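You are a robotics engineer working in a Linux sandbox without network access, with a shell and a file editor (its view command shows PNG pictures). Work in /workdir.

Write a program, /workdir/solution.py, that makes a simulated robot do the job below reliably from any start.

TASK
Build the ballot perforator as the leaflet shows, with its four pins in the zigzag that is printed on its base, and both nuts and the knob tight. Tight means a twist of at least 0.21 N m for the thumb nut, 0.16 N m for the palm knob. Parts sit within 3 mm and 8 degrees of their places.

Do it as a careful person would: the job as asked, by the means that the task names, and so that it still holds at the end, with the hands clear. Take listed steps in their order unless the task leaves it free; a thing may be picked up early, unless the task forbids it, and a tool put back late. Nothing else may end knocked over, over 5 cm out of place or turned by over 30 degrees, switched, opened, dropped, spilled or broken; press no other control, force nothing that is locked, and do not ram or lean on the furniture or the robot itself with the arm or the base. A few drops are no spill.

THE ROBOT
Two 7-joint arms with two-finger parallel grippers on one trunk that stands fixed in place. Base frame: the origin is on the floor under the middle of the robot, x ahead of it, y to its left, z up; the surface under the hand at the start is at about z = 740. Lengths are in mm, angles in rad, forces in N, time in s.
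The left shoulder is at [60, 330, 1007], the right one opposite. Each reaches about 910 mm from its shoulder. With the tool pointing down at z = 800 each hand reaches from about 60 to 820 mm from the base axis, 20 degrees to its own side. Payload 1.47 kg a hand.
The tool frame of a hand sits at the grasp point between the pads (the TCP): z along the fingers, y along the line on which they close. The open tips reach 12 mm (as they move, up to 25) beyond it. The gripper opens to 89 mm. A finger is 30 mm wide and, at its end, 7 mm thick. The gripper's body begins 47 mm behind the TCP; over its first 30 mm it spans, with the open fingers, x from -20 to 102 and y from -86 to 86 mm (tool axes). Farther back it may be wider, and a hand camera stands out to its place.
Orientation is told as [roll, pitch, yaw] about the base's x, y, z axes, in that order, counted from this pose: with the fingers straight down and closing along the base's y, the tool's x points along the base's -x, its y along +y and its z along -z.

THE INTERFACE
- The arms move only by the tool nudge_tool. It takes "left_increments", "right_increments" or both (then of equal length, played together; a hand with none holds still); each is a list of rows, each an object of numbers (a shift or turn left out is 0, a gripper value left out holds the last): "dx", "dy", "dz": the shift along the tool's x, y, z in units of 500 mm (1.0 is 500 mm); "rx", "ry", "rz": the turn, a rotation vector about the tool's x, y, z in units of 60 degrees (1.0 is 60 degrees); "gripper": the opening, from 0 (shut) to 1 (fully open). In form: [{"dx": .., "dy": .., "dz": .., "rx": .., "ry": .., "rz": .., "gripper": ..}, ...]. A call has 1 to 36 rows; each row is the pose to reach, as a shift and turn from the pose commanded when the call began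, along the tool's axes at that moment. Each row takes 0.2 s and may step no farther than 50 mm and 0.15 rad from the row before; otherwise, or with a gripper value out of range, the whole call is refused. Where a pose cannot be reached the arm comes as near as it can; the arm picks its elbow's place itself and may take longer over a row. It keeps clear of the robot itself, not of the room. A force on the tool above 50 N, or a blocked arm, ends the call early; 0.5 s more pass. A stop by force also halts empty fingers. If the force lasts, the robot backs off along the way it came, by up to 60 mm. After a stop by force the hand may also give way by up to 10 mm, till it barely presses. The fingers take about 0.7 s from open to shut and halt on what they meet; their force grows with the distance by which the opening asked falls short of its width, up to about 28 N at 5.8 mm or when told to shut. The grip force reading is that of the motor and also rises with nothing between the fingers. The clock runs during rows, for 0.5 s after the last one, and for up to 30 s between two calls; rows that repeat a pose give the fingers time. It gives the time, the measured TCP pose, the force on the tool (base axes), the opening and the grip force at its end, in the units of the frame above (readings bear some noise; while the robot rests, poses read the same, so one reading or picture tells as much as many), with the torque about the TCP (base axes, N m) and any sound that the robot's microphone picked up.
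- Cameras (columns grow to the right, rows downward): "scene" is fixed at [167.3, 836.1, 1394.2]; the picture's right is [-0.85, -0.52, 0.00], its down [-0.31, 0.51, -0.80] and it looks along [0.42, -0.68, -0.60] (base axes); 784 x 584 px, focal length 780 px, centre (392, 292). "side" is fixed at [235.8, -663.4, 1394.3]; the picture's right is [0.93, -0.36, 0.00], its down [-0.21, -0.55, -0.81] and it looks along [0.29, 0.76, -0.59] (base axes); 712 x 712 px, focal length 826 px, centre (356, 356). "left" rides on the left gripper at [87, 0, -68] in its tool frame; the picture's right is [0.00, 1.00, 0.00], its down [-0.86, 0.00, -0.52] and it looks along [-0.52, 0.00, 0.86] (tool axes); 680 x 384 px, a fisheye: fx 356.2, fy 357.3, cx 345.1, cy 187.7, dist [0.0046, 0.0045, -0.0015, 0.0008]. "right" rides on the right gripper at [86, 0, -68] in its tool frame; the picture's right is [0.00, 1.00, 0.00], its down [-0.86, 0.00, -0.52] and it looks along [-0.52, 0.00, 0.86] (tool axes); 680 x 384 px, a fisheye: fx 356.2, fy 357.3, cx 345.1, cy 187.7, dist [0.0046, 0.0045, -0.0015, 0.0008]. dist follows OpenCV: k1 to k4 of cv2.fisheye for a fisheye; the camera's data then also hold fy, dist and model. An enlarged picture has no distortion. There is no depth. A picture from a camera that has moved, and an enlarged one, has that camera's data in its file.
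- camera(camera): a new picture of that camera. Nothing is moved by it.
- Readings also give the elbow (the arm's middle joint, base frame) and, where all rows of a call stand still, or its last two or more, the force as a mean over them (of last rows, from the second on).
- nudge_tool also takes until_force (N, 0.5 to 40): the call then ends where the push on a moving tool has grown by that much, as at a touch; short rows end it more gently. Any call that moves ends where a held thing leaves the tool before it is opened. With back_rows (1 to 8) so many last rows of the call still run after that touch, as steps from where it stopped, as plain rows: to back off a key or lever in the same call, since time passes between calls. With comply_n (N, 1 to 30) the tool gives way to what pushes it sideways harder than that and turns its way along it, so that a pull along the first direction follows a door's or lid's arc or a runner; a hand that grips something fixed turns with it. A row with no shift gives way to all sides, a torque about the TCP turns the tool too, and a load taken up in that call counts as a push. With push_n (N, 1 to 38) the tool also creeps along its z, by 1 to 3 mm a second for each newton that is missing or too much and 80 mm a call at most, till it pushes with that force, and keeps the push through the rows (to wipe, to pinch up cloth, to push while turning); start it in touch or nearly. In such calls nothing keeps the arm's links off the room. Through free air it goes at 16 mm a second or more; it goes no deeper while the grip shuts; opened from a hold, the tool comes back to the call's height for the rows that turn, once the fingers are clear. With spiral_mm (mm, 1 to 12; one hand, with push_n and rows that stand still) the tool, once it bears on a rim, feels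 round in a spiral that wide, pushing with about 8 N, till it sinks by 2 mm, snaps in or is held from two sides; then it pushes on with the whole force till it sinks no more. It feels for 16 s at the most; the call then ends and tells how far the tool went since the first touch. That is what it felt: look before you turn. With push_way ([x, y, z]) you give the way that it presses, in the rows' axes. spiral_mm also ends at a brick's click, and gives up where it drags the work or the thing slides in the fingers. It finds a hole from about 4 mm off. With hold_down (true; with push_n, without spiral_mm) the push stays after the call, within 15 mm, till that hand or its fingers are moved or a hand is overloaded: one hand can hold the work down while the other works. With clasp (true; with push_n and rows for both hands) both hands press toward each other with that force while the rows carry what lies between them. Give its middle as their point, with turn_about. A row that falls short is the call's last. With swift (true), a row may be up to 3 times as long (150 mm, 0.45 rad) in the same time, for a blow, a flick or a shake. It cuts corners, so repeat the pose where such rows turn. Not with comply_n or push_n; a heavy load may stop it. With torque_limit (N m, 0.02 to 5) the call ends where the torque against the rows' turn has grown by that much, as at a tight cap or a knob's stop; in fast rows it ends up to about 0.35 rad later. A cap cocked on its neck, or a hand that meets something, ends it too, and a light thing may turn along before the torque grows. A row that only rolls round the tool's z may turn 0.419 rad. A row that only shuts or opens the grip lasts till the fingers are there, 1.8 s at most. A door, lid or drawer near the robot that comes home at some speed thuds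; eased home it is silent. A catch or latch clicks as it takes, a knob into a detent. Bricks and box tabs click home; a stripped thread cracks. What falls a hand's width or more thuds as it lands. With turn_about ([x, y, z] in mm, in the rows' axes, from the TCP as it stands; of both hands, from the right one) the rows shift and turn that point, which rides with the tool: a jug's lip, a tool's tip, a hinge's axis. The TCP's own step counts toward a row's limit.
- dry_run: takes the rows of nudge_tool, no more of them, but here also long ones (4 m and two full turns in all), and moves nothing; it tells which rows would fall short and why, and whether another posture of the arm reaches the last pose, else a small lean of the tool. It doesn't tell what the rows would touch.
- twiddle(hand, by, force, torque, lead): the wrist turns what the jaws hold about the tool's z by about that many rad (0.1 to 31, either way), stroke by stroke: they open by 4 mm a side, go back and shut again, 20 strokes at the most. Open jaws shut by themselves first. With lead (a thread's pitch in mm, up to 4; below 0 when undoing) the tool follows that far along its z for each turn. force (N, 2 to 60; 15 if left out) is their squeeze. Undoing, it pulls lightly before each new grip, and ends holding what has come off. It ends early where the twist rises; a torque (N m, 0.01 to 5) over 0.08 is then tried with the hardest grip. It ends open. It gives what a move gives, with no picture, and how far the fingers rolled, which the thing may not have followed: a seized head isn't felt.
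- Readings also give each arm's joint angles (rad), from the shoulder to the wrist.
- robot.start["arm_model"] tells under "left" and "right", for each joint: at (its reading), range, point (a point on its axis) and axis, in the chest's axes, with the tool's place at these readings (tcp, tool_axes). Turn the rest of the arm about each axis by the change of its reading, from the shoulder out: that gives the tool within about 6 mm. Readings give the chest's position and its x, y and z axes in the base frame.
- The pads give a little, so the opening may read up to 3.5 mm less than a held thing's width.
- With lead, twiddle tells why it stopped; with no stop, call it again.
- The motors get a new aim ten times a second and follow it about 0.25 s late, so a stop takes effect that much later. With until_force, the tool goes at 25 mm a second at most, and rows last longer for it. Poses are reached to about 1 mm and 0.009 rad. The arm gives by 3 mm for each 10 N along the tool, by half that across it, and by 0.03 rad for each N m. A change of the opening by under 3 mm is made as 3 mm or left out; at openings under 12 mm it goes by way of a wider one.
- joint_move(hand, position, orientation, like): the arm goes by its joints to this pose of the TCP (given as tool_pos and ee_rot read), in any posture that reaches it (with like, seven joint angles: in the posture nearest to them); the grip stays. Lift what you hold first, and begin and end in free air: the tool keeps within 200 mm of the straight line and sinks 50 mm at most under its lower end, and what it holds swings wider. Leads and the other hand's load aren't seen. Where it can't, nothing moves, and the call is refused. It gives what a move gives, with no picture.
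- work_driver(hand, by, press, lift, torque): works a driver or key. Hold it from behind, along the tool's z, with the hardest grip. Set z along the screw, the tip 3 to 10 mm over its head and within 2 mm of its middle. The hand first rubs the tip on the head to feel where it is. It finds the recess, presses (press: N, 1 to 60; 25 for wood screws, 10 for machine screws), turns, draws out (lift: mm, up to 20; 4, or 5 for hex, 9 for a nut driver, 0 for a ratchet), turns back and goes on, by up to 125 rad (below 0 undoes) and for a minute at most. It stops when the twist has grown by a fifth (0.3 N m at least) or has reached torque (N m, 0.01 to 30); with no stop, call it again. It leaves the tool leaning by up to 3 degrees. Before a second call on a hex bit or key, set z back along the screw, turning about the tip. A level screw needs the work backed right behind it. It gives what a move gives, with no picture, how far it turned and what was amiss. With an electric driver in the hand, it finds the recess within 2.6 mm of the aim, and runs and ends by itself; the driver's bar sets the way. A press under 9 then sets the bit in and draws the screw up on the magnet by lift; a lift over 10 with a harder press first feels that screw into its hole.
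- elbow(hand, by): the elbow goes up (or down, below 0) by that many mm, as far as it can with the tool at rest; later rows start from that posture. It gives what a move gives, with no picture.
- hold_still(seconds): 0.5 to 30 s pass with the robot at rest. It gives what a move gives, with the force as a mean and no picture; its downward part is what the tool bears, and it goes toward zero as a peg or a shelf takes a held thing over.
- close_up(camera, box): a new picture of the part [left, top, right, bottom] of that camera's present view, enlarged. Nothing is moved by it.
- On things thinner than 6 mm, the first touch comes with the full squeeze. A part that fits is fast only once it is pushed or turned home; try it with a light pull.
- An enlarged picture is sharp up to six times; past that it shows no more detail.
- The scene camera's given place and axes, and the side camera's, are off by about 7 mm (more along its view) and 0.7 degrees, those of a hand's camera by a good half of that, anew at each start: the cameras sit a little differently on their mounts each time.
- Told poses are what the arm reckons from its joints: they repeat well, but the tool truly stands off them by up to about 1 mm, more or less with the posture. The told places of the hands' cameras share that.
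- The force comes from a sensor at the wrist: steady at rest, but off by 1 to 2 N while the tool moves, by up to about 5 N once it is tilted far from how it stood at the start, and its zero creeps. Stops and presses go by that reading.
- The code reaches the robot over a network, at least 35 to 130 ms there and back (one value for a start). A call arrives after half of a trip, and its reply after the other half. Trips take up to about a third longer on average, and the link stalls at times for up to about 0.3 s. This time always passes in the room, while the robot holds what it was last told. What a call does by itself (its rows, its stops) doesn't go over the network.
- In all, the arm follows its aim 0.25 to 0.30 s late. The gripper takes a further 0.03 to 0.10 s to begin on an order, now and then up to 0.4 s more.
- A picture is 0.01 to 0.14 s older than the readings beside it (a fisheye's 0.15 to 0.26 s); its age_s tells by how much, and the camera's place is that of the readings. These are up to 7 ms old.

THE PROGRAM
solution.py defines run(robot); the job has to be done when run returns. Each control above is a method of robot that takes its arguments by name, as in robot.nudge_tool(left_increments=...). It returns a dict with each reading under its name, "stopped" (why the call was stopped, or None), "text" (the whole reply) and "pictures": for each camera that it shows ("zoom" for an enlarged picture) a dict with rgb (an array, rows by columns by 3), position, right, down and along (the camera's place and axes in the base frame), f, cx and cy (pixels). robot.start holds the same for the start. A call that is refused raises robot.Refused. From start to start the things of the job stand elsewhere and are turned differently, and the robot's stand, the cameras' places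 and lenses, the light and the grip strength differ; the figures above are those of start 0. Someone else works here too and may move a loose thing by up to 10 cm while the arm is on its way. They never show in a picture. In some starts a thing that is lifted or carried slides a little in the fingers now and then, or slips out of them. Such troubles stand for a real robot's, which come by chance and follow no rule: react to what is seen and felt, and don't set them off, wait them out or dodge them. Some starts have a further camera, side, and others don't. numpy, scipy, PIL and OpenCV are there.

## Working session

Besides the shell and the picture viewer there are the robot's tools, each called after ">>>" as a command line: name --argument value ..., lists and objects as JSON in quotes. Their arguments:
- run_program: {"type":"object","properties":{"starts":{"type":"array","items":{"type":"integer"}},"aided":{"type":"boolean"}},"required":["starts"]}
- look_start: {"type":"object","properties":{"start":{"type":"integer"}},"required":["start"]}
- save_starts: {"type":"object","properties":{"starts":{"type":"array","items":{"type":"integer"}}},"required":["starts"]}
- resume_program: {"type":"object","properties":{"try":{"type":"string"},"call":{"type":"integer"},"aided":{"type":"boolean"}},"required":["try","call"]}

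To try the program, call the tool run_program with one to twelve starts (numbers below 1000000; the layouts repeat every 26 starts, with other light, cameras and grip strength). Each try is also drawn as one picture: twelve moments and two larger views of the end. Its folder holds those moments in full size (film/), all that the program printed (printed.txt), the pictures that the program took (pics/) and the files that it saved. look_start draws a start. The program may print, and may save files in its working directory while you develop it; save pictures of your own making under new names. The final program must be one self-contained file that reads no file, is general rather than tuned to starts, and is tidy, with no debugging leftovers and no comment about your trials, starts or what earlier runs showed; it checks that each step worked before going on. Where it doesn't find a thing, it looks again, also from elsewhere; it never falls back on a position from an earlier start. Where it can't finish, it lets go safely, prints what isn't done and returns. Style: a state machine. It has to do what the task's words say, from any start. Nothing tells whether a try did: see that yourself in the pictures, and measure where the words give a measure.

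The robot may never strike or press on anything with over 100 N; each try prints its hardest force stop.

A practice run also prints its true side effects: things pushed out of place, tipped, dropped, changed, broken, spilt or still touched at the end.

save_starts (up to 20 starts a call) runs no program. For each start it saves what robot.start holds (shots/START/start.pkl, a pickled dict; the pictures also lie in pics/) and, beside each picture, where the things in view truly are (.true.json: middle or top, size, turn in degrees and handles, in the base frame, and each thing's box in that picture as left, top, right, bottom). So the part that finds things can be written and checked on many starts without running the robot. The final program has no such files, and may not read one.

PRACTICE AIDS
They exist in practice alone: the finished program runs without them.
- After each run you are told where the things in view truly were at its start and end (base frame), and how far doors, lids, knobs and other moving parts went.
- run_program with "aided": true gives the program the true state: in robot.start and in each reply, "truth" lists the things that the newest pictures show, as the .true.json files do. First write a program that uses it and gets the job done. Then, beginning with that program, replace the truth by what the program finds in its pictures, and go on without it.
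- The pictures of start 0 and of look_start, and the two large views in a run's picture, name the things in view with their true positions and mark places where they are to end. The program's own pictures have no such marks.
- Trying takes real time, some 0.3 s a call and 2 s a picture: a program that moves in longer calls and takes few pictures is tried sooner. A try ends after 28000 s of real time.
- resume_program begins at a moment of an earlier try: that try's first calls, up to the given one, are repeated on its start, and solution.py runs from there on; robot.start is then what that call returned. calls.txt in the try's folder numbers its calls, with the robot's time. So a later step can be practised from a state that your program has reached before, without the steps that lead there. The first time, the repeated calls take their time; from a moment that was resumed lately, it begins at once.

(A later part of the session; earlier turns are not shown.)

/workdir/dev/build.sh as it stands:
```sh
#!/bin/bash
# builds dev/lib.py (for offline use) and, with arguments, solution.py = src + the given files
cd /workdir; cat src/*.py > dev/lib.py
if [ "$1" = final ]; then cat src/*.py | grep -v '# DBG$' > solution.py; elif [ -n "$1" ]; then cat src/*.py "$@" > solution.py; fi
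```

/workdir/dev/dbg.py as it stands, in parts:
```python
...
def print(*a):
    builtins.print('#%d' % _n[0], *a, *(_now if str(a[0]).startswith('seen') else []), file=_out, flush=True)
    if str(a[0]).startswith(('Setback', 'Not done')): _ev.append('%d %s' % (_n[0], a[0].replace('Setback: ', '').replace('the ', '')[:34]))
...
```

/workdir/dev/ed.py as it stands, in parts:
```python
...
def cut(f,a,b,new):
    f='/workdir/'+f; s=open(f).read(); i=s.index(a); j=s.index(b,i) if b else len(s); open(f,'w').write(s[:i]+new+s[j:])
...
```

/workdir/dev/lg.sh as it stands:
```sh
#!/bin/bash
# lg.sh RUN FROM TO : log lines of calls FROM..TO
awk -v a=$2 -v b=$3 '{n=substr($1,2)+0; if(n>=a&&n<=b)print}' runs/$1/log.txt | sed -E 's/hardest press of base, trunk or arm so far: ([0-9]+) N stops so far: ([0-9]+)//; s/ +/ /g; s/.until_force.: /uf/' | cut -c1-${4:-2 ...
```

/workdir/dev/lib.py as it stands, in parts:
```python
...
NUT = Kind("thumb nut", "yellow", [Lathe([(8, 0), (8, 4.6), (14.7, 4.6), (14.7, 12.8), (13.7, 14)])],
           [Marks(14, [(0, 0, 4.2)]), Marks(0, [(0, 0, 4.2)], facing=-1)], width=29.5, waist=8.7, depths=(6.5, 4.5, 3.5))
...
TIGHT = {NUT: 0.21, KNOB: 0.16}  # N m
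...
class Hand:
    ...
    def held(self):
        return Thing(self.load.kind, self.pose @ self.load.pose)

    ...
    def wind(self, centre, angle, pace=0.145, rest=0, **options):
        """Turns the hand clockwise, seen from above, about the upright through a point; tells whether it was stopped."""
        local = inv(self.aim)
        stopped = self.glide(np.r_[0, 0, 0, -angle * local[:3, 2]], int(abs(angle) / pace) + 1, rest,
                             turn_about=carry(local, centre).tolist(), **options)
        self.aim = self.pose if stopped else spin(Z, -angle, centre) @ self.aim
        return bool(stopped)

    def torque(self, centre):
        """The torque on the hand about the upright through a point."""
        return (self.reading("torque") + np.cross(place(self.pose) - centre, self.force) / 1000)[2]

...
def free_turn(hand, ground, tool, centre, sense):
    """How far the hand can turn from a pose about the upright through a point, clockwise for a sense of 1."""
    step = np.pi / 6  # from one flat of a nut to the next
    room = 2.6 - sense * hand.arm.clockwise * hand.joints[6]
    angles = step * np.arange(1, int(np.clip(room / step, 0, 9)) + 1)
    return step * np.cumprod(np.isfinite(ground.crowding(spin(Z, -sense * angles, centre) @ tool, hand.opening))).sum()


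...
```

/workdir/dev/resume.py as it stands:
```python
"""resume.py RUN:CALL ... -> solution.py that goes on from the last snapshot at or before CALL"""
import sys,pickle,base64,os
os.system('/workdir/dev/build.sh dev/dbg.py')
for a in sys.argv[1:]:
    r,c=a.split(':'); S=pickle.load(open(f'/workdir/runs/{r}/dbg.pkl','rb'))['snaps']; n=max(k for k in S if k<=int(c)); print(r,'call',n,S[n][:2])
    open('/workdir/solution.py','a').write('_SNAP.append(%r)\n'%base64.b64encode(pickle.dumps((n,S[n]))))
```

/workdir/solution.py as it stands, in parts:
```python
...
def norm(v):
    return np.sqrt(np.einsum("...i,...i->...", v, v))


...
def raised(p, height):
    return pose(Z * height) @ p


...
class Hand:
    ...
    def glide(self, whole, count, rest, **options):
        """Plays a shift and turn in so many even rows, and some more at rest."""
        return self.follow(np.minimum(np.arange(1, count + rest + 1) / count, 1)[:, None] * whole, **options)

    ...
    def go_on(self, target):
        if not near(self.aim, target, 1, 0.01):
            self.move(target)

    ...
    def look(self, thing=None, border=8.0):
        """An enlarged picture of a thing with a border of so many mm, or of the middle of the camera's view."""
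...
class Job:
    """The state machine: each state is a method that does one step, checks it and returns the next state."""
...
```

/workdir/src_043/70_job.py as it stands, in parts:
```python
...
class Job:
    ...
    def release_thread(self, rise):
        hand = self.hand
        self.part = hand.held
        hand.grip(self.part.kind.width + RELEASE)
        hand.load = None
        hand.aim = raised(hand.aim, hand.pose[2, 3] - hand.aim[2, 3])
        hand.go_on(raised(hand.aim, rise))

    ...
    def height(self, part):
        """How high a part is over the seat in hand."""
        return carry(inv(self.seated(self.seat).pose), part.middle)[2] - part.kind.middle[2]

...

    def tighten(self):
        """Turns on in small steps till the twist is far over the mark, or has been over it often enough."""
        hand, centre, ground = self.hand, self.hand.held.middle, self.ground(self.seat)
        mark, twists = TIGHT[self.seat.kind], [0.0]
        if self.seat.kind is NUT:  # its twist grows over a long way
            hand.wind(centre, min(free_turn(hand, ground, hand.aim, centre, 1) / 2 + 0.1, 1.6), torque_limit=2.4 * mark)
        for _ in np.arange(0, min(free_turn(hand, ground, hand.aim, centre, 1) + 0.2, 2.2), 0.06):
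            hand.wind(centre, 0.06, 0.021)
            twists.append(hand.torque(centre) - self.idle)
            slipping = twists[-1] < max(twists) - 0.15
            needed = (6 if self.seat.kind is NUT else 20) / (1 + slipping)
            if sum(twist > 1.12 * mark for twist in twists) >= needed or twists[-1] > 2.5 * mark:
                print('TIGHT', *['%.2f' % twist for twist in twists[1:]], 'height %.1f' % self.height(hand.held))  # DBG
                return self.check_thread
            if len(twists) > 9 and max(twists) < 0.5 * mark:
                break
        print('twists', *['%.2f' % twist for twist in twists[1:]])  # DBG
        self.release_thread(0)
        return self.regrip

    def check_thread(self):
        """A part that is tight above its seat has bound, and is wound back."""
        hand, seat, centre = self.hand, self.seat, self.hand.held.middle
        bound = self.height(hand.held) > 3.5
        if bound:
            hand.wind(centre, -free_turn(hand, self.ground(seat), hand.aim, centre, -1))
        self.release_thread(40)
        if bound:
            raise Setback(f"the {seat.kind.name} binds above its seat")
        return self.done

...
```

```bash
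cd /workdir && bash dev/lg.sh 043_start23016 135 148 130 | grep -v POSTURE; bash dev/lg.sh 043_start23016 160 166 130 | grep -v POSTURE; for d in runs/043_* runs/037_*; do grep "TIGHT" $d/log.txt | sed -E 's/^#[0-9]+ TIGHT //; s/0\././g' | head -3 | cut -c1-70 | tr '\n' '|'; echo; done
```

```text
#135 VERIFY guide plate 0.75 [-0.41 -0.07 52.48]
#135 judge_seat
#135 take_off
#135 approach
#136 r nudge 1 p 418.4 131.6 886.5 F 0.0 -0.9 0.3 w 64.1 0.1
#137 r nudge 2 p 418.2 131.3 926.1 F -0.1 -0.8 0.2 w 64.1 0.0
#138 r joint p 425.9 131.4 919.0 F 0.1 -0.3 0.4 q 0.806 0.482 0.084 1.524 0.038 1.189 -2.023 w 64.1 0.1
#139 r nudge 1 p 426.6 131.3 898.3 F -0.1 -0.5 0.4 w 64.1 0.1
#140 fit guide plate q 0.84 [0.06 0.06 0.09] [ 0.18 0.01 -0.06]
#140 pick
#141 r nudge 1 p 424.6 131.4 883.6 F 0.1 -0.3 0.1 w 64.1 0.0
#142 r nudge 8 {uf6} p 421.3 131.6 848.2 F 0.1 -0.3 0.6 w 64.1 0.1
#143 r nudge 5 {uf4} p 421.4 131.5 844.0 F 0.3 -0.2 0.3 w 64.1 0.1
#144 r nudge 1 p 421.3 131.3 843.9 F -1.8 -2.6 1.3 w 51.8 28.2
#145 r nudge 9 {uf10} p 421.4 131.5 844.3 F -0.8 -1.6 0.4 w 51.8 28.0 stopped in row 4 (right hand): FORCE
#145 Setback: the guide plate does not come out.
#145 recover
#146 r nudge 1 p 421.8 132.3 844.2 F 0.2 -0.2 0.6 w 60.8 0.0
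#147 r nudge 9 {uf15} p 421.2 131.7 884.3 F 0.1 -0.4 0.9 w 60.8 0.1
#147 check_seat
#148 r nudge 1 p 421.2 131.7 884.0 F 0.0 -0.4 0.8 w 88.9 0.1
#160 VERIFY guide plate 0.73 [-0.47 0.11 42.15]
#160 judge_seat
#160 press_home
#161 r nudge 1 p 418.5 131.5 886.2 F 0.1 -0.7 0.1 w 0.0 19.6
#162 r nudge 2 p 382.7 142.4 913.5 F -0.1 0.0 0.1 w 0.0 19.9
#163 r nudge 36 {uf4} p 383.7 142.8 848.9 F 0.0 -0.4 1.3 w 0.0 19.3 stopped in row 24 (right hand): FORCE
#164 r nudge 36 {'push_n': 3.0, 'push_way': [0.0, 0.0, 1.0]} p 383.7 142.1 821.5 F -0.3 -0.3 1.1 w 0.0 19.7
#165 r nudge 3 p 383.1 141.7 912.3 F 0.0 -0.6 0.6 w 0.0 19.3
#166 r nudge 1 p 383.0 141.6 912.1 F 0.0 -0.5 0.7 w 60.1 0.0
#166 check_seat
.23 .33 .35 .37 .38 .30 .28 height -3.5|.36 .27 .31 .32 .34 .32 height .2|.36 .30 .25 .22 .12 height -2.1|
.15 .04 .15 .24 .28 .40 .35 .26 .24 height -1.5|.12 .18 .18 .21 .16 .22 .27 .16 .27 .19 .17 .20 .24 .23 .25 .27 .28 he|.07 .09 .03 -.03 .01 .13 .23 .17 .11 .10 .05 .08 -.05 -.06 .17 .28 .30|
.32 .24 .26 .27 .25 .23 .23 .16 height -2.0|.15 .17 .19 .25 .33 .24 .25 .25 .23 .32 height -.1|.34 .32 .17 .18 .11 .05 -.02 .04 .29 .26 .23 .26 .19 .16 height -3.7|
.38 .34 .31 .29 .26 .25 height -1.2|.17 .18 .19 .19 .16 .17 .16 .18 .18 .18 .21 .22 .15 .21 .21 .11 .28 .2|.29 .24 .17 .16 .12 -.00 -.05 -.04 .26 .29 .26 .13 height -1.3|
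.15 .30 .13 .10 .18 .15 .09 .01 .23 .26 .32 .32 .33 .34 height -3.4|.18 .21 .22 .24 .24 .29 .23 .18 .17 .19 .17 .11 height .3|.30 .28 .24 .21 .12 height -3.5|
.23 .20 .17 .13 .09 .10 .18 .26 .28 .29 .24 .23 .20 .20 .17 .14 .10 he|.18 .21 .22 .22 .19 .21 .33 .31 .25 .25 .18 height -.4|.33 .25 .26 .20 .19 .14 height -1.8|
.09 -.00 .14 .21 .28 .32 .35 .25 .23 .21 .19 height -1.6|.19 .18 .20 .19 .19 .24 .17 .17 .22 .21 .27 .20 .20 .26 .23 .20 .20 .2|.28 .15 .06 .03 .03 -.01 -.09 .06 .24 .17 .16 .09 .06 .01 -.08 -.08 .1|
.20 .21 .21 .21 .19 .17 .15 .14 .07 .00 .17 .25 .27 .20 .19 .18 .15 .1|.13 .17 .15 .14 .14 .10 .08 .03 .05 .16 .19 .19 .18 .21 .19 .17 .15 .1|.16 .16 .11 -.00 .07 -.00 -.04 .16 .23 .25 .22 .18 .13 .09 .09 .03 .18|
.27 .34 .27 .28 .34 .41 height -1.2|.26 .37 .37 .26 .28 .17 height -.1|.33 .30 .27 .22 .14 height -1.0|
.25 .31 .27 .25 .19 .12 height -.6|.20 .20 .20 .20 .21 .22 .28 .25 .22 .28 .28 .22 .22 .25 .25 height 1.1|.22 .21 .26 .29 .32 .28 .23 .23 .17 height -3.8|
.27 .23 .21 .22 .16 .14 .09 .14 .22 .33 .33 .29 .24 .23 .20 .17 height|.16 .16 .15 .17 .19 .14 .16 .17 .19 .17 .19 .20 .18 .11 .11 .18 .18 .2|.28 .21 .18 .14 .07 .11 .26 .37 .33 .25 .21 height -.6|
.27 .23 .24 .22 .21 .18 .17 .07 .05 -.02 .16 .26 .29 .25 .24 height -1|.17 .23 .22 .21 .23 .26 .21 .17 .22 .14 .19 .10 .03 -.01 .10 .20 .22 .|.26 .20 .12 .09 -.01 -.04 -.11 -.02 .15 .24 .16 .14 .08 -.00 -.04 -.14|
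.29 .24 .26 .22 .21 .15 .11 height -1.6|.18 .10 .19 .14 .17 .20 .22 .33 .30 .26 .24 .22 .19 .16 height .2|.24 .20 .14 .08 .03 -.00 -.13 .12 .31 .22 .18 .12 .05 .02 -.04 .02 .16|
.32 .23 .29 .31 .22 .19 .19 .15 height -1.9|.15 .17 .19 .17 .21 .22 .20 .22 .32 .21 .23 .31 .27 .23 .21 .30 .23 .2|.22 .22 .18 .10 -.01 .19 .37 .13 .23 .16 .21 .13 .04 .02 -.08 .39 .29 |
.29 .29 .23 .24 .19 .16 .12 height -1.7|.17 .18 .17 .19 .25 .20 .22 .20 .21 .21 .23 .24 .20 .19 .24 .24 .23 .2|.16 .11 .05 .11 .31 .37 .32 .27 .21 height -.8|
.29 .31 .27 .29 .25 .26 height -2.7|.24 .26 .30 .28 .29 .28 height -.3|.27 .35 .32 .20 height -3.5|
```

```bash
cd /workdir && echo "cracks: $(grep -il -E 'crack|strip' runs/*/log.txt | wc -l)"; python - <<'E'
import glob,re,numpy as np
free=[]
for f in sorted(glob.glob('runs/0[34][0-9]_start*/log.txt')):
    s=open(f).read()
    T=[[float(x) for x in m.split()] for m in re.findall(r'TIGHT ([-\d. ]+) height',s)]
    free+=[float(a) for a,h in re.findall(r'twist ([-\d.]+) angle [\d.]+ height ([-\d.]+)',s) if float(h)>2.5]
    if len(T)==4:
        t=np.array(T[1]); slip=(np.maximum.accumulate(t)-t).max()>.15
        print(f[5:8],f[14:-8],len(t),'last6 %.2f max %.2f'%(t[-6:].mean(),t.max()),'SLIP' if slip else '    ',end=' | ')
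print('\nfree-running twist',np.percentile(free,[5,25,50,75,95]))
E
bash dev/lg.sh 043_start30008 700 1000 200 | grep -E "TIGHT|twists|Fitted" | sed 's/0\././g' | cut -c1-200
```

```text
cracks: 0
030 2011 11 last6 0.26 max 0.34 SLIP | 030 5050 9 last6 0.29 max 0.34      | 030 6065 16 last6 0.21 max 0.31 SLIP | 030 9009 15 last6 0.21 max 0.33 SLIP | 030 9010 5 last6 0.30 max 0.41      | 030 9015 6 last6 0.24 max 0.37 SLIP | 030 9016 14 last6 0.17 max 0.27 SLIP | 030 9019 9 last6 0.28 max 0.36      | 032 10012 20 last6 0.28 max 0.37 SLIP | 032 11011 33 last6 0.28 max 0.34      | 032 11012 5 last6 0.29 max 0.41 SLIP | 032 11013 33 last6 0.21 max 0.29      | 032 11019 13 last6 0.23 max 0.35 SLIP | 032 11020 14 last6 0.19 max 0.30 SLIP | 032 11022 26 last6 0.16 max 0.27 SLIP | 032 11023 13 last6 0.15 max 0.27 SLIP | 034 20027 12 last6 0.28 max 0.38      | 034 20040 17 last6 0.19 max 0.27 SLIP | 034 20042 7 last6 0.27 max 0.36 SLIP | 035 20034 4 last6 0.29 max 0.40 SLIP | 036 20021 8 last6 0.20 max 0.31 SLIP | 036 21012 9 last6 0.29 max 0.39      | 036 21014 18 last6 0.25 max 0.29      | 036 21016 11 last6 0.19 max 0.29      | 036 21019 6 last6 0.30 max 0.37      | 036 21021 8 last6 0.21 max 0.32 SLIP | 037 21009 6 last6 0.28 max 0.37 SLIP | 037 21016 15 last6 0.25 max 0.28      | 037 22001 34 last6 0.26 max 0.34      | 037 22002 24 last6 0.21 max 0.33 SLIP | 037 22003 14 last6 0.23 max 0.33 SLIP | 037 22007 19 last6 0.22 max 0.32      | 037 22010 25 last6 0.15 max 0.25 SLIP | 037 22017 6 last6 0.28 max 0.30      | 043 23001 6 last6 0.32 max 0.36      | 043 23004 17 last6 0.24 max 0.28      | 043 23008 10 last6 0.27 max 0.33      | 043 23015 23 last6 0.25 max 0.28      | 043 23016 12 last6 0.18 max 0.29 SLIP | 043 23019 11 last6 0.26 max 0.33 SLIP | 043 23021 25 last6 0.22 max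 0.29      | 043 30008 35 last6 0.15 max 0.25 SLIP | 
free-running twist [-0.01  0.02  0.03  0.03  0.04]
#710 twists .16 .14 .14 .11 .07 -.04 .11 .20 .21 .18 .18 .17 .15
#755 TIGHT .20 .21 .21 .21 .19 .17 .15 .14 .07 .00 .17 .25 .27 .20 .19 .18 .15 .13 .10 .03 .10 .20 .16 .21 .19 .18 .14 .10 .07 -.03 .17 .23 .29 .20 .19 .18 .14 hei
#757 Fitted: thumb nut.
#804 TIGHT .13 .17 .15 .14 .14 .10 .08 .03 .05 .16 .19 .19 .18 .21 .19 .17 .15 .12 .13 .11 .11 .07 -.03 .15 .21 .24 .25 .24 .25 .23 .19 .15 .15 .11 .09 height -.7
#853 twists .14 .15 .08 .05 -.01 -.01 -.04 .12 .23 .15 .14 .09 .05 .00 -.05 .02 .14 .23 .10 .07 .08 .06 .01 -.06 .08 .20 .21 .14 .10 .10 .02 .00 -.08 .02 .24 .22 .
#874 twists .12 .08 .02 -.02 .01 -.04 .15 .23 .15 .15 .11 .05 .03
#919 twists .17 .11 .08 .04 .01 -.02 -.02 .09 .15 .12 .11 .02 -.03 -.01 -.05 .06 .21 .21 .14 .10 .04 .02 -.02 -.07 .12 .25 .18 .14 .11 .08 .03 -.03 -.07 .16 .16 .18
#958 TIGHT .16 .16 .11 -.00 .07 -.00 -.04 .16 .23 .25 .22 .18 .13 .09 .09 .03 .18 .32 .22 .22 .16 .09 .08 .07 .08 .25 .28 .21 .17 .20 .13 height -3.7
```

```bash
cd /workdir/dev && cat ed.py | head -20 && cat > tmp.py <<'E'
from ed import *
cut(J,'    def tighten(self):','    def check_thread(self):','''    def tighten(self):
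        """Turns on in small steps till the twist stays far over the mark, or is over it and the fingers can give no more."""
        hand, kind, centre, ground = self.hand, self.seat.kind, self.hand.held.middle, self.ground(self.seat)
        twists = np.zeros(1)  # in multiples of the mark
        if kind is NUT:  # its twist grows over a long way
            hand.wind(centre, min(free_turn(hand, ground, hand.aim, centre, 1) / 2 + 0.1, 1.6), torque_limit=2.4 * TIGHT[NUT])
        for _ in np.arange(0, min(free_turn(hand, ground, hand.aim, centre, 1) + 0.2, 2.2), 0.06):
            hand.wind(centre, 0.06, 0.021)
            twists = np.append(twists, (hand.torque(centre) - self.idle) / TIGHT[kind])
            if np.sum(twists > 1.4) >= (6 if kind is NUT else 20) or twists[-1] > 2.5:
                print('TIGHT', *['%.2f' % t for t in twists[1:] * TIGHT[kind]], 'height %.1f' % self.height(hand.held))  # DBG
                return self.check_thread
            if len(twists) > 9 and twists.max() < 0.5:
                break
        slipped = np.max(np.maximum.accumulate(twists) - twists) > 0.9
        if np.sum(twists > 1.12) >= (3 if slipped else 15):
            print('TIGHT', *['%.2f' % t for t in twists[1:] * TIGHT[kind]], 'height %.1f' % self.height(hand.held))  # DBG
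            return self.check_thread
        print('twists', *['%.2f' % t for t in twists[1:] * TIGHT[kind]])  # DBG
        self.release_thread(0)
        return self.regrip

''')
E
python tmp.py && cd .. && sed -n '/def tighten/,/def done/p' src/70_job.py | tail -22 | head -12; for f in runs/0{30,32,36,37,43}_*/log.txt; do echo "$(grep -oE 'w [0-9.]+ [0-9.]+' $f | awk '$2>10&&$3>8{s+=$3;n++}END{printf "%.0f",s/n}') ${f:14:-8}"; done | sort -n | head -10 | tr '\n' ';'; grep -h TIGHT runs/0{30,32,36,37,43}_*/log.txt | awk 'NF>18' | grep -v -E " -?0\.0[0-9] " | sed 's/0\././g' | cut -c1-150 | head -8
```

```text
def sub(f,a,b,n=1):
    f='/workdir/'+f; s=open(f).read(); assert a in s,(f,a); open(f,'w').write(s.replace(a,b) if n==0 else s.replace(a,b,n))
def cut(f,a,b,new):
    f='/workdir/'+f; s=open(f).read(); i=s.index(a); j=s.index(b,i) if b else len(s); open(f,'w').write(s[:i]+new+s[j:])
G,A,SH,P,V,F,GR,H,PL,J=['src/'+n+'.py' for n in '10_geometry 20_arm 30_shapes 35_parts 40_vision 45_finding 50_ground 55_hand 60_plan 70_job'.split()]
        slipped = np.max(np.maximum.accumulate(twists) - twists) > 0.9
        if np.sum(twists > 1.12) >= (3 if slipped else 15):
            print('TIGHT', *['%.2f' % t for t in twists[1:] * TIGHT[kind]], 'height %.1f' % self.height(hand.held))  # DBG
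            return self.check_thread
        print('twists', *['%.2f' % t for t in twists[1:] * TIGHT[kind]])  # DBG
        self.release_thread(0)
        return self.regrip

    def check_thread(self):
        """A part that is tight above its seat has bound, and is wound back."""
        hand, seat, centre = self.hand, self.seat, self.hand.held.middle
        bound = self.height(hand.held) > 3.5
20 30008;23 9016;24 11022;24 20021;25 10012;25 9009;26 11020;26 9015;27 21014;28 11011;#943 TIGHT .15 .19 .17 .26 .28 .17 .21 .23 .20 .19 .18 .33 .25 .21 .11 height -1.2
#668 TIGHT .17 .15 .20 .17 .19 .17 .19 .14 .19 .17 .21 .20 .23 .19 .17 .19 .19 .27 .20 .20 .22 .22 .23 .21 .19 .21 .21 .34 .22 .29 .30 .28 .25 height 
#644 TIGHT .14 .15 .19 .17 .18 .16 .17 .16 .20 .20 .21 .18 .19 .20 .18 .21 .19 .25 .23 .18 .18 .21 .20 .19 .21 .22 .29 .23 .25 .26 .19 .22 .14 height 
#910 TIGHT .18 .16 .18 .19 .19 .25 .20 .19 .21 .23 .23 .28 .22 .24 .28 .23 .26 .29 height -.0
#782 TIGHT .20 .20 .20 .20 .21 .22 .28 .25 .22 .28 .28 .22 .22 .25 .25 height 1.1
#711 TIGHT .16 .16 .15 .17 .19 .14 .16 .17 .19 .17 .19 .20 .18 .11 .11 .18 .18 .21 .19 .21 .22 .22 .22 .20 .19 .29 .33 .23 .22 .23 .24 .34 .26 .26 hei
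#585 TIGHT .15 .17 .19 .17 .21 .22 .20 .22 .32 .21 .23 .31 .27 .23 .21 .30 .23 .21 .17 height -.6
#776 TIGHT .12 .18 .18 .21 .16 .22 .27 .16 .27 .19 .17 .20 .24 .23 .25 .27 .28 height -.4
```

```bash
cd /workdir && dev/build.sh dev/dbg.py && python -c "import solution; print('ok')" && rm -rf src_044 && cp -r src src_044
```

```text
ok
```

>>> run_program --starts '[30008,9016,11022,10012,11013,22007,21016,11011]' --aided true

```text
start 30008: the program ran to its end; ended at 1523 s after 859 calls; force stops 0; side effects: none; picture: runs/044_start30008/film.png
truly, at the start (base frame, mm): perforator base middle [436.0, 173.0, 792.0], turned 178.0 degrees; die plate middle [593.0, 524.0, 754.0], turned -120.0 degrees; guide plate middle [811.0, 547.0, 745.0], turned 150.0 degrees; pin plate middle [494.0, -104.0, 744.0], turned 92.0 degrees; press plate middle [670.0, 61.0, 760.0], turned -45.0 degrees; marking pin middle [665.0, 380.0, 745.0], turned 139.0 degrees; marking pin middle [400.0, 342.0, 745.0], turned 143.0 degrees; marking pin middle [562.0, 341.0, 745.0], turned 179.0 degrees; marking pin middle [602.0, 345.0, 745.0], turned -171.0 degrees; buffer sleeve middle [743.0, 362.0, 750.0], turned -114.0 degrees; buffer sleeve middle [725.0, 427.0, 750.0], turned 98.0 degrees; thumb nut middle [777.0, 19.0, 747.0], turned -161.0 degrees; thumb nut middle [743.0, -166.0, 747.0], turned -94.0 degrees; palm knob middle [802.0, -45.0, 756.0], turned -97.0 degrees; plate rest middle [625.0, 3.0, 746.0], turned -62.0 degrees
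truly, at the end (base frame, mm): perforator base middle [436.0, 173.0, 792.0], turned 178.0 degrees; die plate middle [436.0, 174.0, 764.0], turned 179.0 degrees; guide plate middle [436.0, 173.0, 773.0], turned -1.0 degrees; pin plate middle [436.0, 173.0, 802.0], turned 178.0 degrees; press plate middle [436.0, 174.0, 828.0], turned -2.0 degrees; marking pin middle [403.0, 188.0, 795.0], turned -15.0 degrees; marking pin middle [447.0, 187.0, 795.0], turned -11.0 degrees; marking pin middle [469.0, 158.0, 795.0], turned 178.0 degrees; marking pin middle [424.0, 160.0, 795.0], turned 173.0 degrees; buffer sleeve middle [374.0, 175.0, 788.0], turned -86.0 degrees; buffer sleeve middle [498.0, 172.0, 788.0], turned 67.0 degrees; thumb nut middle [498.0, 171.0, 834.0], turned 157.0 degrees; thumb nut middle [374.0, 175.0, 835.0], turned -86.0 degrees; palm knob middle [436.0, 174.0, 844.0], turned 97.0 degrees
filled 13 real 3099 cpu 100 events 0

start 9016: the program ran to its end; ended at 2027 s after 1161 calls; force stops 0; side effects: none; picture: runs/044_start9016/film.png
truly, at the start (base frame, mm): perforator base middle [503.0, 155.0, 792.0], turned 170.0 degrees; die plate middle [526.0, 407.0, 756.0], turned -96.0 degrees; guide plate middle [635.0, 445.0, 754.0], turned 57.0 degrees; pin plate middle [446.0, 26.0, 752.0], turned -162.0 degrees; press plate middle [507.0, -150.0, 758.0], turned 128.0 degrees; marking pin middle [636.0, 204.0, 745.0], turned 21.0 degrees; marking pin middle [772.0, 424.0, 745.0], turned -3.0 degrees; marking pin middle [828.0, -185.0, 745.0], turned -83.0 degrees; marking pin middle [587.0, 273.0, 745.0], turned -78.0 degrees; buffer sleeve middle [464.0, 259.0, 750.0], turned 89.0 degrees; buffer sleeve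 middle [729.0, 354.0, 750.0], turned -66.0 degrees; thumb nut middle [639.0, 114.0, 747.0], turned 168.0 degrees; thumb nut middle [727.0, -216.0, 747.0], turned 39.0 degrees; palm knob middle [748.0, -3.0, 756.0], turned 55.0 degrees; plate rest middle [576.0, 380.0, 746.0], turned -99.0 degrees; plate rest middle [540.0, -42.0, 746.0], turned -107.0 degrees
truly, at the end (base frame, mm): perforator base middle [503.0, 155.0, 792.0], turned 170.0 degrees; die plate middle [504.0, 155.0, 764.0], turned 170.0 degrees; guide plate middle [503.0, 155.0, 773.0], turned -10.0 degrees; pin plate middle [504.0, 155.0, 802.0], turned 170.0 degrees; press plate middle [503.0, 155.0, 828.0], turned 170.0 degrees; marking pin middle [490.0, 143.0, 795.0], turned 142.0 degrees; marking pin middle [473.0, 175.0, 795.0], turned -30.0 degrees; marking pin middle [533.0, 135.0, 795.0], turned 115.0 degrees; marking pin middle [517.0, 167.0, 795.0], turned -26.0 degrees; buffer sleeve middle [442.0, 166.0, 788.0], turned 93.0 degrees; buffer sleeve middle [565.0, 144.0, 788.0], turned -80.0 degrees; thumb nut middle [564.0, 144.0, 835.0], turned 51.0 degrees; thumb nut middle [442.0, 166.0, 834.0], turned 43.0 degrees; palm knob middle [503.0, 155.0, 844.0], turned -134.0 degrees
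filled 13 real 4041 cpu 177 events 2

start 11022: the program ran to its end; ended at 1635 s after 924 calls; force stops 0; side effects: none; picture: runs/044_start11022/film.png
truly, at the start (base frame, mm): perforator base middle [645.0, 240.0, 792.0], turned -90.0 degrees; die plate middle [630.0, 528.0, 755.0], turned -90.0 degrees; guide plate middle [830.0, 571.0, 745.0], turned -139.0 degrees; pin plate middle [433.0, 207.0, 744.0], turned -98.0 degrees; press plate middle [608.0, -12.0, 762.0], turned -86.0 degrees; marking pin middle [462.0, 328.0, 745.0], turned -27.0 degrees; marking pin middle [747.0, 129.0, 745.0], turned -118.0 degrees; marking pin middle [768.0, -87.0, 745.0], turned -178.0 degrees; marking pin middle [536.0, 342.0, 745.0], turned 5.0 degrees; buffer sleeve middle [719.0, 225.0, 750.0], turned -96.0 degrees; buffer sleeve middle [520.0, 397.0, 750.0], turned 2.0 degrees; thumb nut middle [801.0, 116.0, 747.0], turned 92.0 degrees; thumb nut middle [661.0, -196.0, 747.0], turned 136.0 degrees; palm knob middle [781.0, -159.0, 756.0], turned -172.0 degrees; plate rest middle [649.0, 456.0, 746.0], turned -87.0 degrees; plate rest middle [656.0, -23.0, 746.0], turned -84.0 degrees
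truly, at the end (base frame, mm): perforator base middle [645.0, 240.0, 792.0], turned -90.0 degrees; die plate middle [646.0, 239.0, 764.0], turned -90.0 degrees; guide plate middle [645.0, 239.0, 773.0], turned -90.0 degrees; pin plate middle [646.0, 239.0, 802.0], turned -90.0 degrees; press plate middle [645.0, 239.0, 828.0], turned -90.0 degrees; marking pin middle [660.0, 272.0, 795.0], turned 28.0 degrees; marking pin middle [631.0, 207.0, 795.0], turned 99.0 degrees; marking pin middle [659.0, 228.0, 795.0], turned 100.0 degrees; marking pin middle [631.0, 250.0, 795.0], turned -10.0 degrees; buffer sleeve middle [646.0, 177.0, 788.0], turned -96.0 degrees; buffer sleeve middle [645.0, 302.0, 788.0], turned -13.0 degrees; thumb nut middle [645.0, 302.0, 835.0], turned 176.0 degrees; thumb nut middle [645.0, 178.0, 835.0], turned 50.0 degrees; palm knob middle [645.0, 239.0, 844.0], turned 53.0 degrees
filled 13 real 2968 cpu 143 events 1

start 10012: the program ran to its end; ended at 1597 s after 898 calls; force stops 0; side effects: none; picture: runs/044_start10012/film.png
truly, at the start (base frame, mm): perforator base middle [645.0, 140.0, 792.0], turned -90.0 degrees; die plate middle [536.0, 399.0, 750.0], turned -106.0 degrees; guide plate middle [674.0, 402.0, 757.0], turned -90.0 degrees; pin plate middle [509.0, -62.0, 756.0], turned -105.0 degrees; press plate middle [612.0, -80.0, 762.0], turned -87.0 degrees; marking pin middle [440.0, 167.0, 745.0], turned 27.0 degrees; marking pin middle [545.0, 221.0, 745.0], turned 118.0 degrees; marking pin middle [725.0, 286.0, 745.0], turned 166.0 degrees; marking pin middle [791.0, 300.0, 745.0], turned 88.0 degrees; buffer sleeve middle [609.0, 266.0, 750.0], turned -50.0 degrees; buffer sleeve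 middle [818.0, 455.0, 750.0], turned -18.0 degrees; thumb nut middle [657.0, -241.0, 747.0], turned -172.0 degrees; thumb nut middle [749.0, -305.0, 747.0], turned -117.0 degrees; palm knob middle [687.0, -153.0, 756.0], turned 67.0 degrees; plate rest middle [567.0, -82.0, 746.0], turned -87.0 degrees
truly, at the end (base frame, mm): perforator base middle [645.0, 140.0, 792.0], turned -90.0 degrees; die plate middle [645.0, 139.0, 764.0], turned -90.0 degrees; guide plate middle [644.0, 140.0, 773.0], turned -90.0 degrees; pin plate middle [644.0, 140.0, 802.0], turned -90.0 degrees; press plate middle [644.0, 140.0, 828.0], turned -90.0 degrees; marking pin middle [630.0, 151.0, 795.0], turned 92.0 degrees; marking pin middle [658.0, 129.0, 795.0], turned 83.0 degrees; marking pin middle [630.0, 107.0, 795.0], turned 120.0 degrees; marking pin middle [658.0, 173.0, 795.0], turned 105.0 degrees; buffer sleeve middle [644.0, 201.0, 788.0], turned -60.0 degrees; buffer sleeve middle [644.0, 78.0, 788.0], turned -64.0 degrees; thumb nut middle [645.0, 78.0, 835.0], turned -67.0 degrees; thumb nut middle [645.0, 202.0, 834.0], turned -104.0 degrees; palm knob middle [644.0, 140.0, 844.0], turned -53.0 degrees
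filled 13 real 2983 cpu 118 events 2

start 11013: the program ran to its end; ended at 1559 s after 882 calls; force stops 0; side effects: none; picture: runs/044_start11013/film.png
truly, at the start (base frame, mm): perforator base middle [489.0, 99.0, 792.0], turned 98.0 degrees; die plate middle [392.0, 363.0, 751.0], turned -150.0 degrees; guide plate middle [540.0, 359.0, 757.0], turned -89.0 degrees; pin plate middle [472.0, -102.0, 750.0], turned -62.0 degrees; press plate middle [803.0, -143.0, 750.0], turned 14.0 degrees; marking pin middle [665.0, 165.0, 745.0], turned -59.0 degrees; marking pin middle [739.0, 402.0, 745.0], turned -42.0 degrees; marking pin middle [691.0, 340.0, 745.0], turned -97.0 degrees; marking pin middle [680.0, 42.0, 745.0], turned 8.0 degrees; buffer sleeve middle [590.0, 155.0, 750.0], turned 95.0 degrees; buffer sleeve middle [884.0, 420.0, 750.0], turned -165.0 degrees; thumb nut middle [615.0, 52.0, 747.0], turned -60.0 degrees; thumb nut middle [846.0, -223.0, 747.0], turned 170.0 degrees; palm knob middle [614.0, -224.0, 756.0], turned -173.0 degrees; plate rest middle [495.0, 358.0, 746.0], turned -89.0 degrees; plate rest middle [595.0, -95.0, 746.0], turned -90.0 degrees
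truly, at the end (base frame, mm): perforator base middle [489.0, 99.0, 792.0], turned 98.0 degrees; die plate middle [489.0, 99.0, 764.0], turned 98.0 degrees; guide plate middle [489.0, 99.0, 773.0], turned -82.0 degrees; pin plate middle [488.0, 99.0, 802.0], turned -82.0 degrees; press plate middle [489.0, 99.0, 828.0], turned 98.0 degrees; marking pin middle [473.0, 108.0, 795.0], turned 140.0 degrees; marking pin middle [498.0, 133.0, 795.0], turned -45.0 degrees; marking pin middle [480.0, 64.0, 795.0], turned 145.0 degrees; marking pin middle [504.0, 90.0, 795.0], turned -42.0 degrees; buffer sleeve middle [498.0, 37.0, 788.0], turned 87.0 degrees; buffer sleeve middle [480.0, 161.0, 788.0], turned 39.0 degrees; thumb nut middle [497.0, 38.0, 835.0], turned -156.0 degrees; thumb nut middle [480.0, 160.0, 834.0], turned 63.0 degrees; palm knob middle [489.0, 99.0, 844.0], turned -44.0 degrees; plate rest middle [495.0, 358.0, 746.0], turned -89.0 degrees
filled 13 real 3166 cpu 128 events 2

start 22007: the program ran to its end; ended at 1543 s after 836 calls; force stops 0; side effects: none; picture: runs/044_start22007/film.png
truly, at the start (base frame, mm): perforator base middle [495.0, 205.0, 792.0], turned -85.0 degrees; die plate middle [610.0, 568.0, 756.0], turned 46.0 degrees; guide plate middle [535.0, 408.0, 752.0], turned -14.0 degrees; pin plate middle [725.0, -214.0, 744.0], turned -16.0 degrees; press plate middle [461.0, 6.0, 750.0], turned -12.0 degrees; marking pin middle [653.0, 96.0, 745.0], turned 66.0 degrees; marking pin middle [603.0, 250.0, 745.0], turned -2.0 degrees; marking pin middle [591.0, 131.0, 745.0], turned 27.0 degrees; marking pin middle [755.0, 465.0, 745.0], turned 121.0 degrees; buffer sleeve middle [668.0, 212.0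, 750.0], turned 62.0 degrees; buffer sleeve middle [749.0, 406.0, 750.0], turned 15.0 degrees; thumb nut middle [703.0, -13.0, 747.0], turned 59.0 degrees; thumb nut middle [811.0, -58.0, 747.0], turned -29.0 degrees; palm knob middle [779.0, 46.0, 756.0], turned -68.0 degrees; plate rest middle [588.0, -28.0, 746.0], turned -93.0 degrees
truly, at the end (base frame, mm): perforator base middle [495.0, 205.0, 792.0], turned -85.0 degrees; die plate middle [496.0, 204.0, 764.0], turned 95.0 degrees; guide plate middle [495.0, 205.0, 773.0], turned -85.0 degrees; pin plate middle [496.0, 205.0, 802.0], turned 95.0 degrees; press plate middle [495.0, 205.0, 828.0], turned 95.0 degrees; marking pin middle [485.0, 171.0, 795.0], turned 111.0 degrees; marking pin middle [507.0, 239.0, 795.0], turned -40.0 degrees; marking pin middle [511.0, 196.0, 795.0], turned -56.0 degrees; marking pin middle [481.0, 215.0, 795.0], turned 7.0 degrees; buffer sleeve middle [501.0, 143.0, 788.0], turned 82.0 degrees; buffer sleeve middle [490.0, 267.0, 788.0], turned 5.0 degrees; thumb nut middle [501.0, 143.0, 835.0], turned -94.0 degrees; thumb nut middle [490.0, 266.0, 834.0], turned -123.0 degrees; palm knob middle [495.0, 205.0, 844.0], turned 102.0 degrees
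filled 13 real 2853 cpu 130 events 1

start 21016: the program ran to its end; ended at 1752 s after 973 calls; force stops 0; side effects: none; picture: runs/044_start21016/film.png
truly, at the start (base frame, mm): perforator base middle [595.0, 140.0, 792.0], turned -90.0 degrees; die plate middle [529.0, 457.0, 750.0], turned 120.0 degrees; guide plate middle [680.0, 378.0, 755.0], turned -90.0 degrees; pin plate middle [386.0, 115.0, 744.0], turned 74.0 degrees; press plate middle [583.0, -207.0, 756.0], turned -172.0 degrees; marking pin middle [498.0, 112.0, 745.0], turned -176.0 degrees; marking pin middle [742.0, 278.0, 745.0], turned -99.0 degrees; marking pin middle [601.0, 299.0, 745.0], turned -167.0 degrees; marking pin middle [751.0, -169.0, 745.0], turned -159.0 degrees; buffer sleeve middle [674.0, 236.0, 750.0], turned 163.0 degrees; buffer sleeve middle [561.0, 8.0, 750.0], turned -112.0 degrees; thumb nut middle [832.0, -244.0, 747.0], turned -99.0 degrees; thumb nut middle [761.0, 14.0, 747.0], turned 178.0 degrees; palm knob middle [678.0, -285.0, 756.0], turned 10.0 degrees; plate rest middle [623.0, -106.0, 746.0], turned -82.0 degrees; pin block middle [730.0, 140.0, 755.0], turned -90.0 degrees
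truly, at the end (base frame, mm): perforator base middle [595.0, 140.0, 792.0], turned -90.0 degrees; die plate middle [596.0, 140.0, 764.0], turned 90.0 degrees; guide plate middle [595.0, 140.0, 773.0], turned -90.0 degrees; pin plate middle [595.0, 140.0, 802.0], turned 90.0 degrees; press plate middle [596.0, 140.0, 828.0], turned -90.0 degrees; marking pin middle [582.0, 107.0, 795.0], turned 56.0 degrees; marking pin middle [609.0, 173.0, 795.0], turned 108.0 degrees; marking pin middle [609.0, 129.0, 795.0], turned 163.0 degrees; marking pin middle [581.0, 151.0, 795.0], turned 69.0 degrees; buffer sleeve middle [595.0, 201.0, 788.0], turned 164.0 degrees; buffer sleeve middle [596.0, 78.0, 788.0], turned -98.0 degrees; thumb nut middle [595.0, 78.0, 834.0], turned -32.0 degrees; thumb nut middle [595.0, 202.0, 835.0], turned 32.0 degrees; palm knob middle [596.0, 140.0, 844.0], turned 39.0 degrees
filled 13 real 3344 cpu 159 events 1

start 11011: the program ran to its end; ended at 1459 s after 774 calls; force stops 0; side effects: none; picture: runs/044_start11011/film.png
truly, at the start (base frame, mm): perforator base middle [486.0, 187.0, 792.0], turned 43.0 degrees; die plate middle [474.0, 384.0, 750.0], turned -65.0 degrees; guide plate middle [659.0, 484.0, 755.0], turned 101.0 degrees; pin plate middle [430.0, -157.0, 744.0], turned -88.0 degrees; press plate middle [669.0, -163.0, 760.0], turned 88.0 degrees; marking pin middle [636.0, 174.0, 745.0], turned -147.0 degrees; marking pin middle [446.0, 23.0, 745.0], turned -26.0 degrees; marking pin middle [781.0, 82.0, 745.0], turned 20.0 degrees; marking pin middle [681.0, 73.0, 745.0], turned 14.0 degrees; buffer sleeve middle [657.0, 301.0, 750.0], turned -35.0 degrees; buffer sleeve middle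 [740.0, 427.0, 750.0], turned -124.0 degrees; thumb nut middle [567.0, 5.0, 747.0], turned -172.0 degrees; thumb nut middle [724.0, 8.0, 747.0], turned -59.0 degrees; palm knob middle [757.0, -89.0, 756.0], turned 52.0 degrees; plate rest middle [614.0, -115.0, 746.0], turned -98.0 degrees; plate rest middle [590.0, 419.0, 746.0], turned -87.0 degrees
truly, at the end (base frame, mm): perforator base middle [486.0, 187.0, 792.0], turned 43.0 degrees; die plate middle [486.0, 187.0, 764.0], turned 43.0 degrees; guide plate middle [486.0, 187.0, 773.0], turned 43.0 degrees; pin plate middle [486.0, 187.0, 802.0], turned -137.0 degrees; press plate middle [486.0, 187.0, 828.0], turned 43.0 degrees; marking pin middle [519.0, 200.0, 795.0], turned -158.0 degrees; marking pin middle [488.0, 170.0, 795.0], turned 178.0 degrees; marking pin middle [485.0, 205.0, 795.0], turned -28.0 degrees; marking pin middle [452.0, 175.0, 795.0], turned 147.0 degrees; buffer sleeve middle [531.0, 229.0, 788.0], turned -38.0 degrees; buffer sleeve middle [441.0, 145.0, 788.0], turned -157.0 degrees; thumb nut middle [440.0, 145.0, 835.0], turned -36.0 degrees; thumb nut middle [531.0, 229.0, 835.0], turned 163.0 degrees; palm knob middle [486.0, 187.0, 844.0], turned -100.0 degrees
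filled 13 real 2559 cpu 116 events 0
```

```bash
cd /workdir; echo "cracks: $(grep -il -E 'crack|strip' runs/044*/log.txt | wc -l)"; python - <<'E'
import glob,re,numpy as np
for f in sorted(glob.glob('runs/044_start*/log.txt')):
    s=open(f).read(); print(f[14:-8],end=': ')
    for k,m in re.findall(r'(TIGHT|twists) ([-\d. ]+)',s):
        t=np.array(m.split(),float); slip=(np.maximum.accumulate(t)-t).max()>.19
        print('%s n%d max %.2f 3rd %.2f%s'%(k[0],len(t),t.max(),np.sort(t)[-min(3,len(t))],' S'*int(slip)),end=' | ')
    print('\n    ',re.findall(r'Setback: the (.*)',s),'TOUCH' in s)
E
grep -E "TIGHT|twists" runs/044_start30008/log.txt | sed 's/0\././g'
```

```text
cracks: 0
10012: t n21 max 0.27 3rd 0.23 S | T n37 max 0.29 3rd 0.28 S | T n37 max 0.30 3rd 0.27 S | T n37 max 0.36 3rd 0.34 S | T n6 max 0.46 3rd 0.29 | 
     ['die plate has slipped.', 'press plate does not go in.'] False
11011: T n21 max 0.31 3rd 0.28 S | T n37 max 0.42 3rd 0.35 S | T n19 max 0.38 3rd 0.36 S | T n6 max 0.65 3rd 0.28 | 
     [] False
11013: T n24 max 0.33 3rd 0.31 | T n29 max 0.38 3rd 0.33 S | t n37 max 0.28 3rd 0.23 S | T n37 max 0.34 3rd 0.26 S | T n12 max 0.48 3rd 0.38 | 
     ['grip has missed the press plate.', 'press plate does not go in.'] False
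11022: T n37 max 0.34 3rd 0.28 S | T n37 max 0.34 3rd 0.26 S | T n37 max 0.39 3rd 0.31 S | T n6 max 0.43 3rd 0.30 | 
     ['grip has missed the pin plate.'] False
21016: t n13 max 0.19 3rd 0.15 | T n20 max 0.37 3rd 0.32 S | T n37 max 0.42 3rd 0.32 S | T n36 max 0.37 3rd 0.34 S | T n6 max 0.48 3rd 0.29 | 
     ['thumb nut has slipped.'] False
22007: T n21 max 0.33 3rd 0.31 S | t n37 max 0.28 3rd 0.25 | T n37 max 0.35 3rd 0.32 S | T n18 max 0.39 3rd 0.37 S | T n6 max 0.58 3rd 0.31 | 
     ['grip has missed the marking pin.'] False
30008: t n21 max 0.29 3rd 0.22 S | T n37 max 0.25 3rd 0.25 S | t n37 max 0.25 3rd 0.22 S | T n37 max 0.25 3rd 0.24 S | T n37 max 0.27 3rd 0.24 S | T n7 max 0.41 3rd 0.29 | 
     [] False
9016: t n37 max 0.25 3rd 0.23 S | T n37 max 0.29 3rd 0.25 S | t n37 max 0.26 3rd 0.22 S | T n37 max 0.26 3rd 0.24 S | t n37 max 0.25 3rd 0.23 S | t n37 max 0.25 3rd 0.21 S | t n37 max 0.23 3rd 0.22 S | T n37 max 0.31 3rd 0.24 S | T n9 max 0.44 3rd 0.34 | 
     ['die plate has slipped.', 'grip has missed the guide plate.'] False
#562 twists .15 .19 .21 .20 .18 .17 .17 .19 .14 .08 .06 .08 .16 .25 .29 .22 .17 .15 .12 .09 .08
#607 TIGHT .24 .18 .21 .16 .14 .11 .07 .02 .11 .22 .21 .23 .18 .17 .15 .10 .07 .02 .11 .25 .23 .22 .19 .16 .15 .12 -.01 .00 .16 .25 .25 .23 .19 .15 .11 .06 .03 height -3.5
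#658 twists .17 .17 .15 .15 .14 .12 .10 .04 -.01 .10 .17 .25 .22 .22 .22 .18 .18 .14 .15 .10 .05 .04 .08 .21 .22 .20 .15 .15 .14 .13 .10 .06 .02 -.05 .14 .20 .19
#703 TIGHT .18 .17 .16 .15 .14 .08 .04 -.01 .14 .24 .24 .22 .11 .16 .13 .07 .07 -.00 .06 .18 .20 .17 .16 .18 .12 .08 .04 -.02 .11 .21 .25 .21 .17 .17 .08 .06 .01 height -.7
#752 TIGHT .19 .18 .13 .09 -.02 .00 .00 .21 .25 .18 .09 .11 .10 .02 -.03 .04 .24 .22 .17 .13 .11 .05 .02 -.03 .16 .27 .22 .18 .15 .10 .06 .04 -.03 .18 .23 .15 .16 height -2.6
#854 TIGHT .21 .24 .26 .27 .29 .40 .41 height 1.1
```

```bash
cd /workdir && grep -nE "^#(70|71)[0-9] (regrip|reach_thread|screw|tighten|choose)" runs/044_start30008/log.txt; cat > dev/x4.py <<'E'

_n_ex = [0]
def _yaw(self, tag):
    self.hand.look(self.part, 12)
    t = min((t for n, t in _truth if n == _n[0] and t['name'] == 'thumb nut'), key=lambda t: norm(np.subtract(t['centre'], self.part.middle)))
    print('YAW', tag, t)
_EX = [(0.05, 0.25), (0.05, 0.29), (0.05, 0.33), (0.145, 0.29), (0.145, 0.33), (0.145, 0.38), (0.145, None), (0.4, None), (0.4, None), (0.4, 0.38), (0.4, 0.33)]
def _screw(self):
    hand, part = self.hand, self.hand.held
    if not _n_ex[0]: _yaw(self, 'start')
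    pace, limit = _EX[_n_ex[0]]; _n_ex[0] += 1
    angle = min(free_turn(hand, self.ground(self.seat), hand.aim, part.middle, 1), 3.14)
    o = dict(torque_limit=limit) if limit else {}
    if pace > 0.15:
        stopped = hand.glide(np.r_[0, 0, 0, 0, 0, angle], int(angle / pace) + 1, 0, **o); hand.aim = hand.pose
    else: stopped = hand.wind(part.middle, angle, pace, **o)
    self.release_thread(0)
    _yaw(self, 'pace %s limit %s stopped %s' % (pace, limit, bool(stopped)))
    if _n_ex[0] < len(_EX): return self.regrip
    hand.go_on(raised(hand.aim, 40))
Job.screw = _screw
E
python dev/resume.py 044_start30008:709 && cat dev/x4.py >> solution.py && python -c "import solution; print('ok')"
```

```text
923:#705 choose
925:#705 reach_thread
929:#708 regrip
935:#713 screw
938:#714 tighten
044_start30008 call 708 ('regrip', 1226.7)
ok
```

>>> resume_program --try "044_start30008" --call 708 --aided true

```text
start 30008: the program ran to its end; ended at 1499 s after 133 calls; force stops 0; side effects: none; picture: runs/045_start30008/film.png
truly, at the start (base frame, mm): perforator base middle [436.0, 173.0, 792.0], turned 178.0 degrees; die plate middle [593.0, 524.0, 754.0], turned -120.0 degrees; guide plate middle [811.0, 547.0, 745.0], turned 150.0 degrees; pin plate middle [494.0, -104.0, 744.0], turned 92.0 degrees; press plate middle [670.0, 61.0, 760.0], turned -45.0 degrees; marking pin middle [665.0, 380.0, 745.0], turned 139.0 degrees; marking pin middle [400.0, 342.0, 745.0], turned 143.0 degrees; marking pin middle [562.0, 341.0, 745.0], turned 179.0 degrees; marking pin middle [602.0, 345.0, 745.0], turned -171.0 degrees; buffer sleeve middle [743.0, 362.0, 750.0], turned -114.0 degrees; buffer sleeve middle [725.0, 427.0, 750.0],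 turned 98.0 degrees; thumb nut middle [777.0, 19.0, 747.0], turned -161.0 degrees; thumb nut middle [743.0, -166.0, 747.0], turned -94.0 degrees; palm knob middle [802.0, -45.0, 756.0], turned -97.0 degrees; plate rest middle [625.0, 3.0, 746.0], turned -62.0 degrees
truly, at the end (base frame, mm): perforator base middle [436.0, 173.0, 792.0], turned 178.0 degrees; die plate middle [436.0, 173.0, 764.0], turned 178.0 degrees; guide plate middle [436.0, 173.0, 773.0], turned -2.0 degrees; pin plate middle [436.0, 173.0, 802.0], turned 178.0 degrees; press plate middle [436.0, 173.0, 828.0], turned -2.0 degrees; marking pin middle [403.0, 188.0, 795.0], turned -15.0 degrees; marking pin middle [448.0, 186.0, 795.0], turned -12.0 degrees; marking pin middle [469.0, 158.0, 795.0], turned 178.0 degrees; marking pin middle [424.0, 160.0, 795.0], turned 176.0 degrees; buffer sleeve middle [374.0, 175.0, 788.0], turned -86.0 degrees; buffer sleeve middle [498.0, 171.0, 788.0], turned 66.0 degrees; thumb nut middle [498.0, 171.0, 834.0], turned 157.0 degrees; thumb nut middle [374.0, 175.0, 835.0], turned -87.0 degrees; palm knob middle [802.0, -45.0, 756.0], turned -97.0 degrees
filled 12 real 363 cpu 10 events 4
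```

```bash
cd /workdir; grep -E "YAW|Setback|Traceback|Error" runs/045_start30008/log.txt | sed "s/{'name': 'thumb nut', 'centre'://" | cut -c1-130
```

```text
#714 YAW start  [498.0, 172.0, 834.0], 'yaw': 157.0}
#714 Setback: nudge_tool was refused: the rows must be a list of 1 to 36 entries.
#735 Setback: nudge_tool was refused: the rows must be a list of 1 to 36 entries.
#755 Setback: nudge_tool was refused: the rows must be a list of 1 to 36 entries.
#778 YAW pace 0.145 limit 0.29 stopped False  [498.0, 172.0, 834.0], 'yaw': 157.0}
#786 YAW pace 0.145 limit 0.33 stopped False  [498.0, 172.0, 834.0], 'yaw': 157.0}
#794 YAW pace 0.145 limit 0.38 stopped False  [498.0, 172.0, 834.0], 'yaw': 157.0}
#802 YAW pace 0.145 limit None stopped False  [498.0, 172.0, 834.0], 'yaw': 157.0}
#810 YAW pace 0.4 limit None stopped False  [498.0, 171.0, 834.0], 'yaw': 157.0}
#818 YAW pace 0.4 limit None stopped False  [498.0, 171.0, 834.0], 'yaw': 157.0}
#826 YAW pace 0.4 limit 0.38 stopped False  [498.0, 171.0, 834.0], 'yaw': 157.0}
#834 YAW pace 0.4 limit 0.33 stopped False  [498.0, 171.0, 834.0], 'yaw': 157.0}
```

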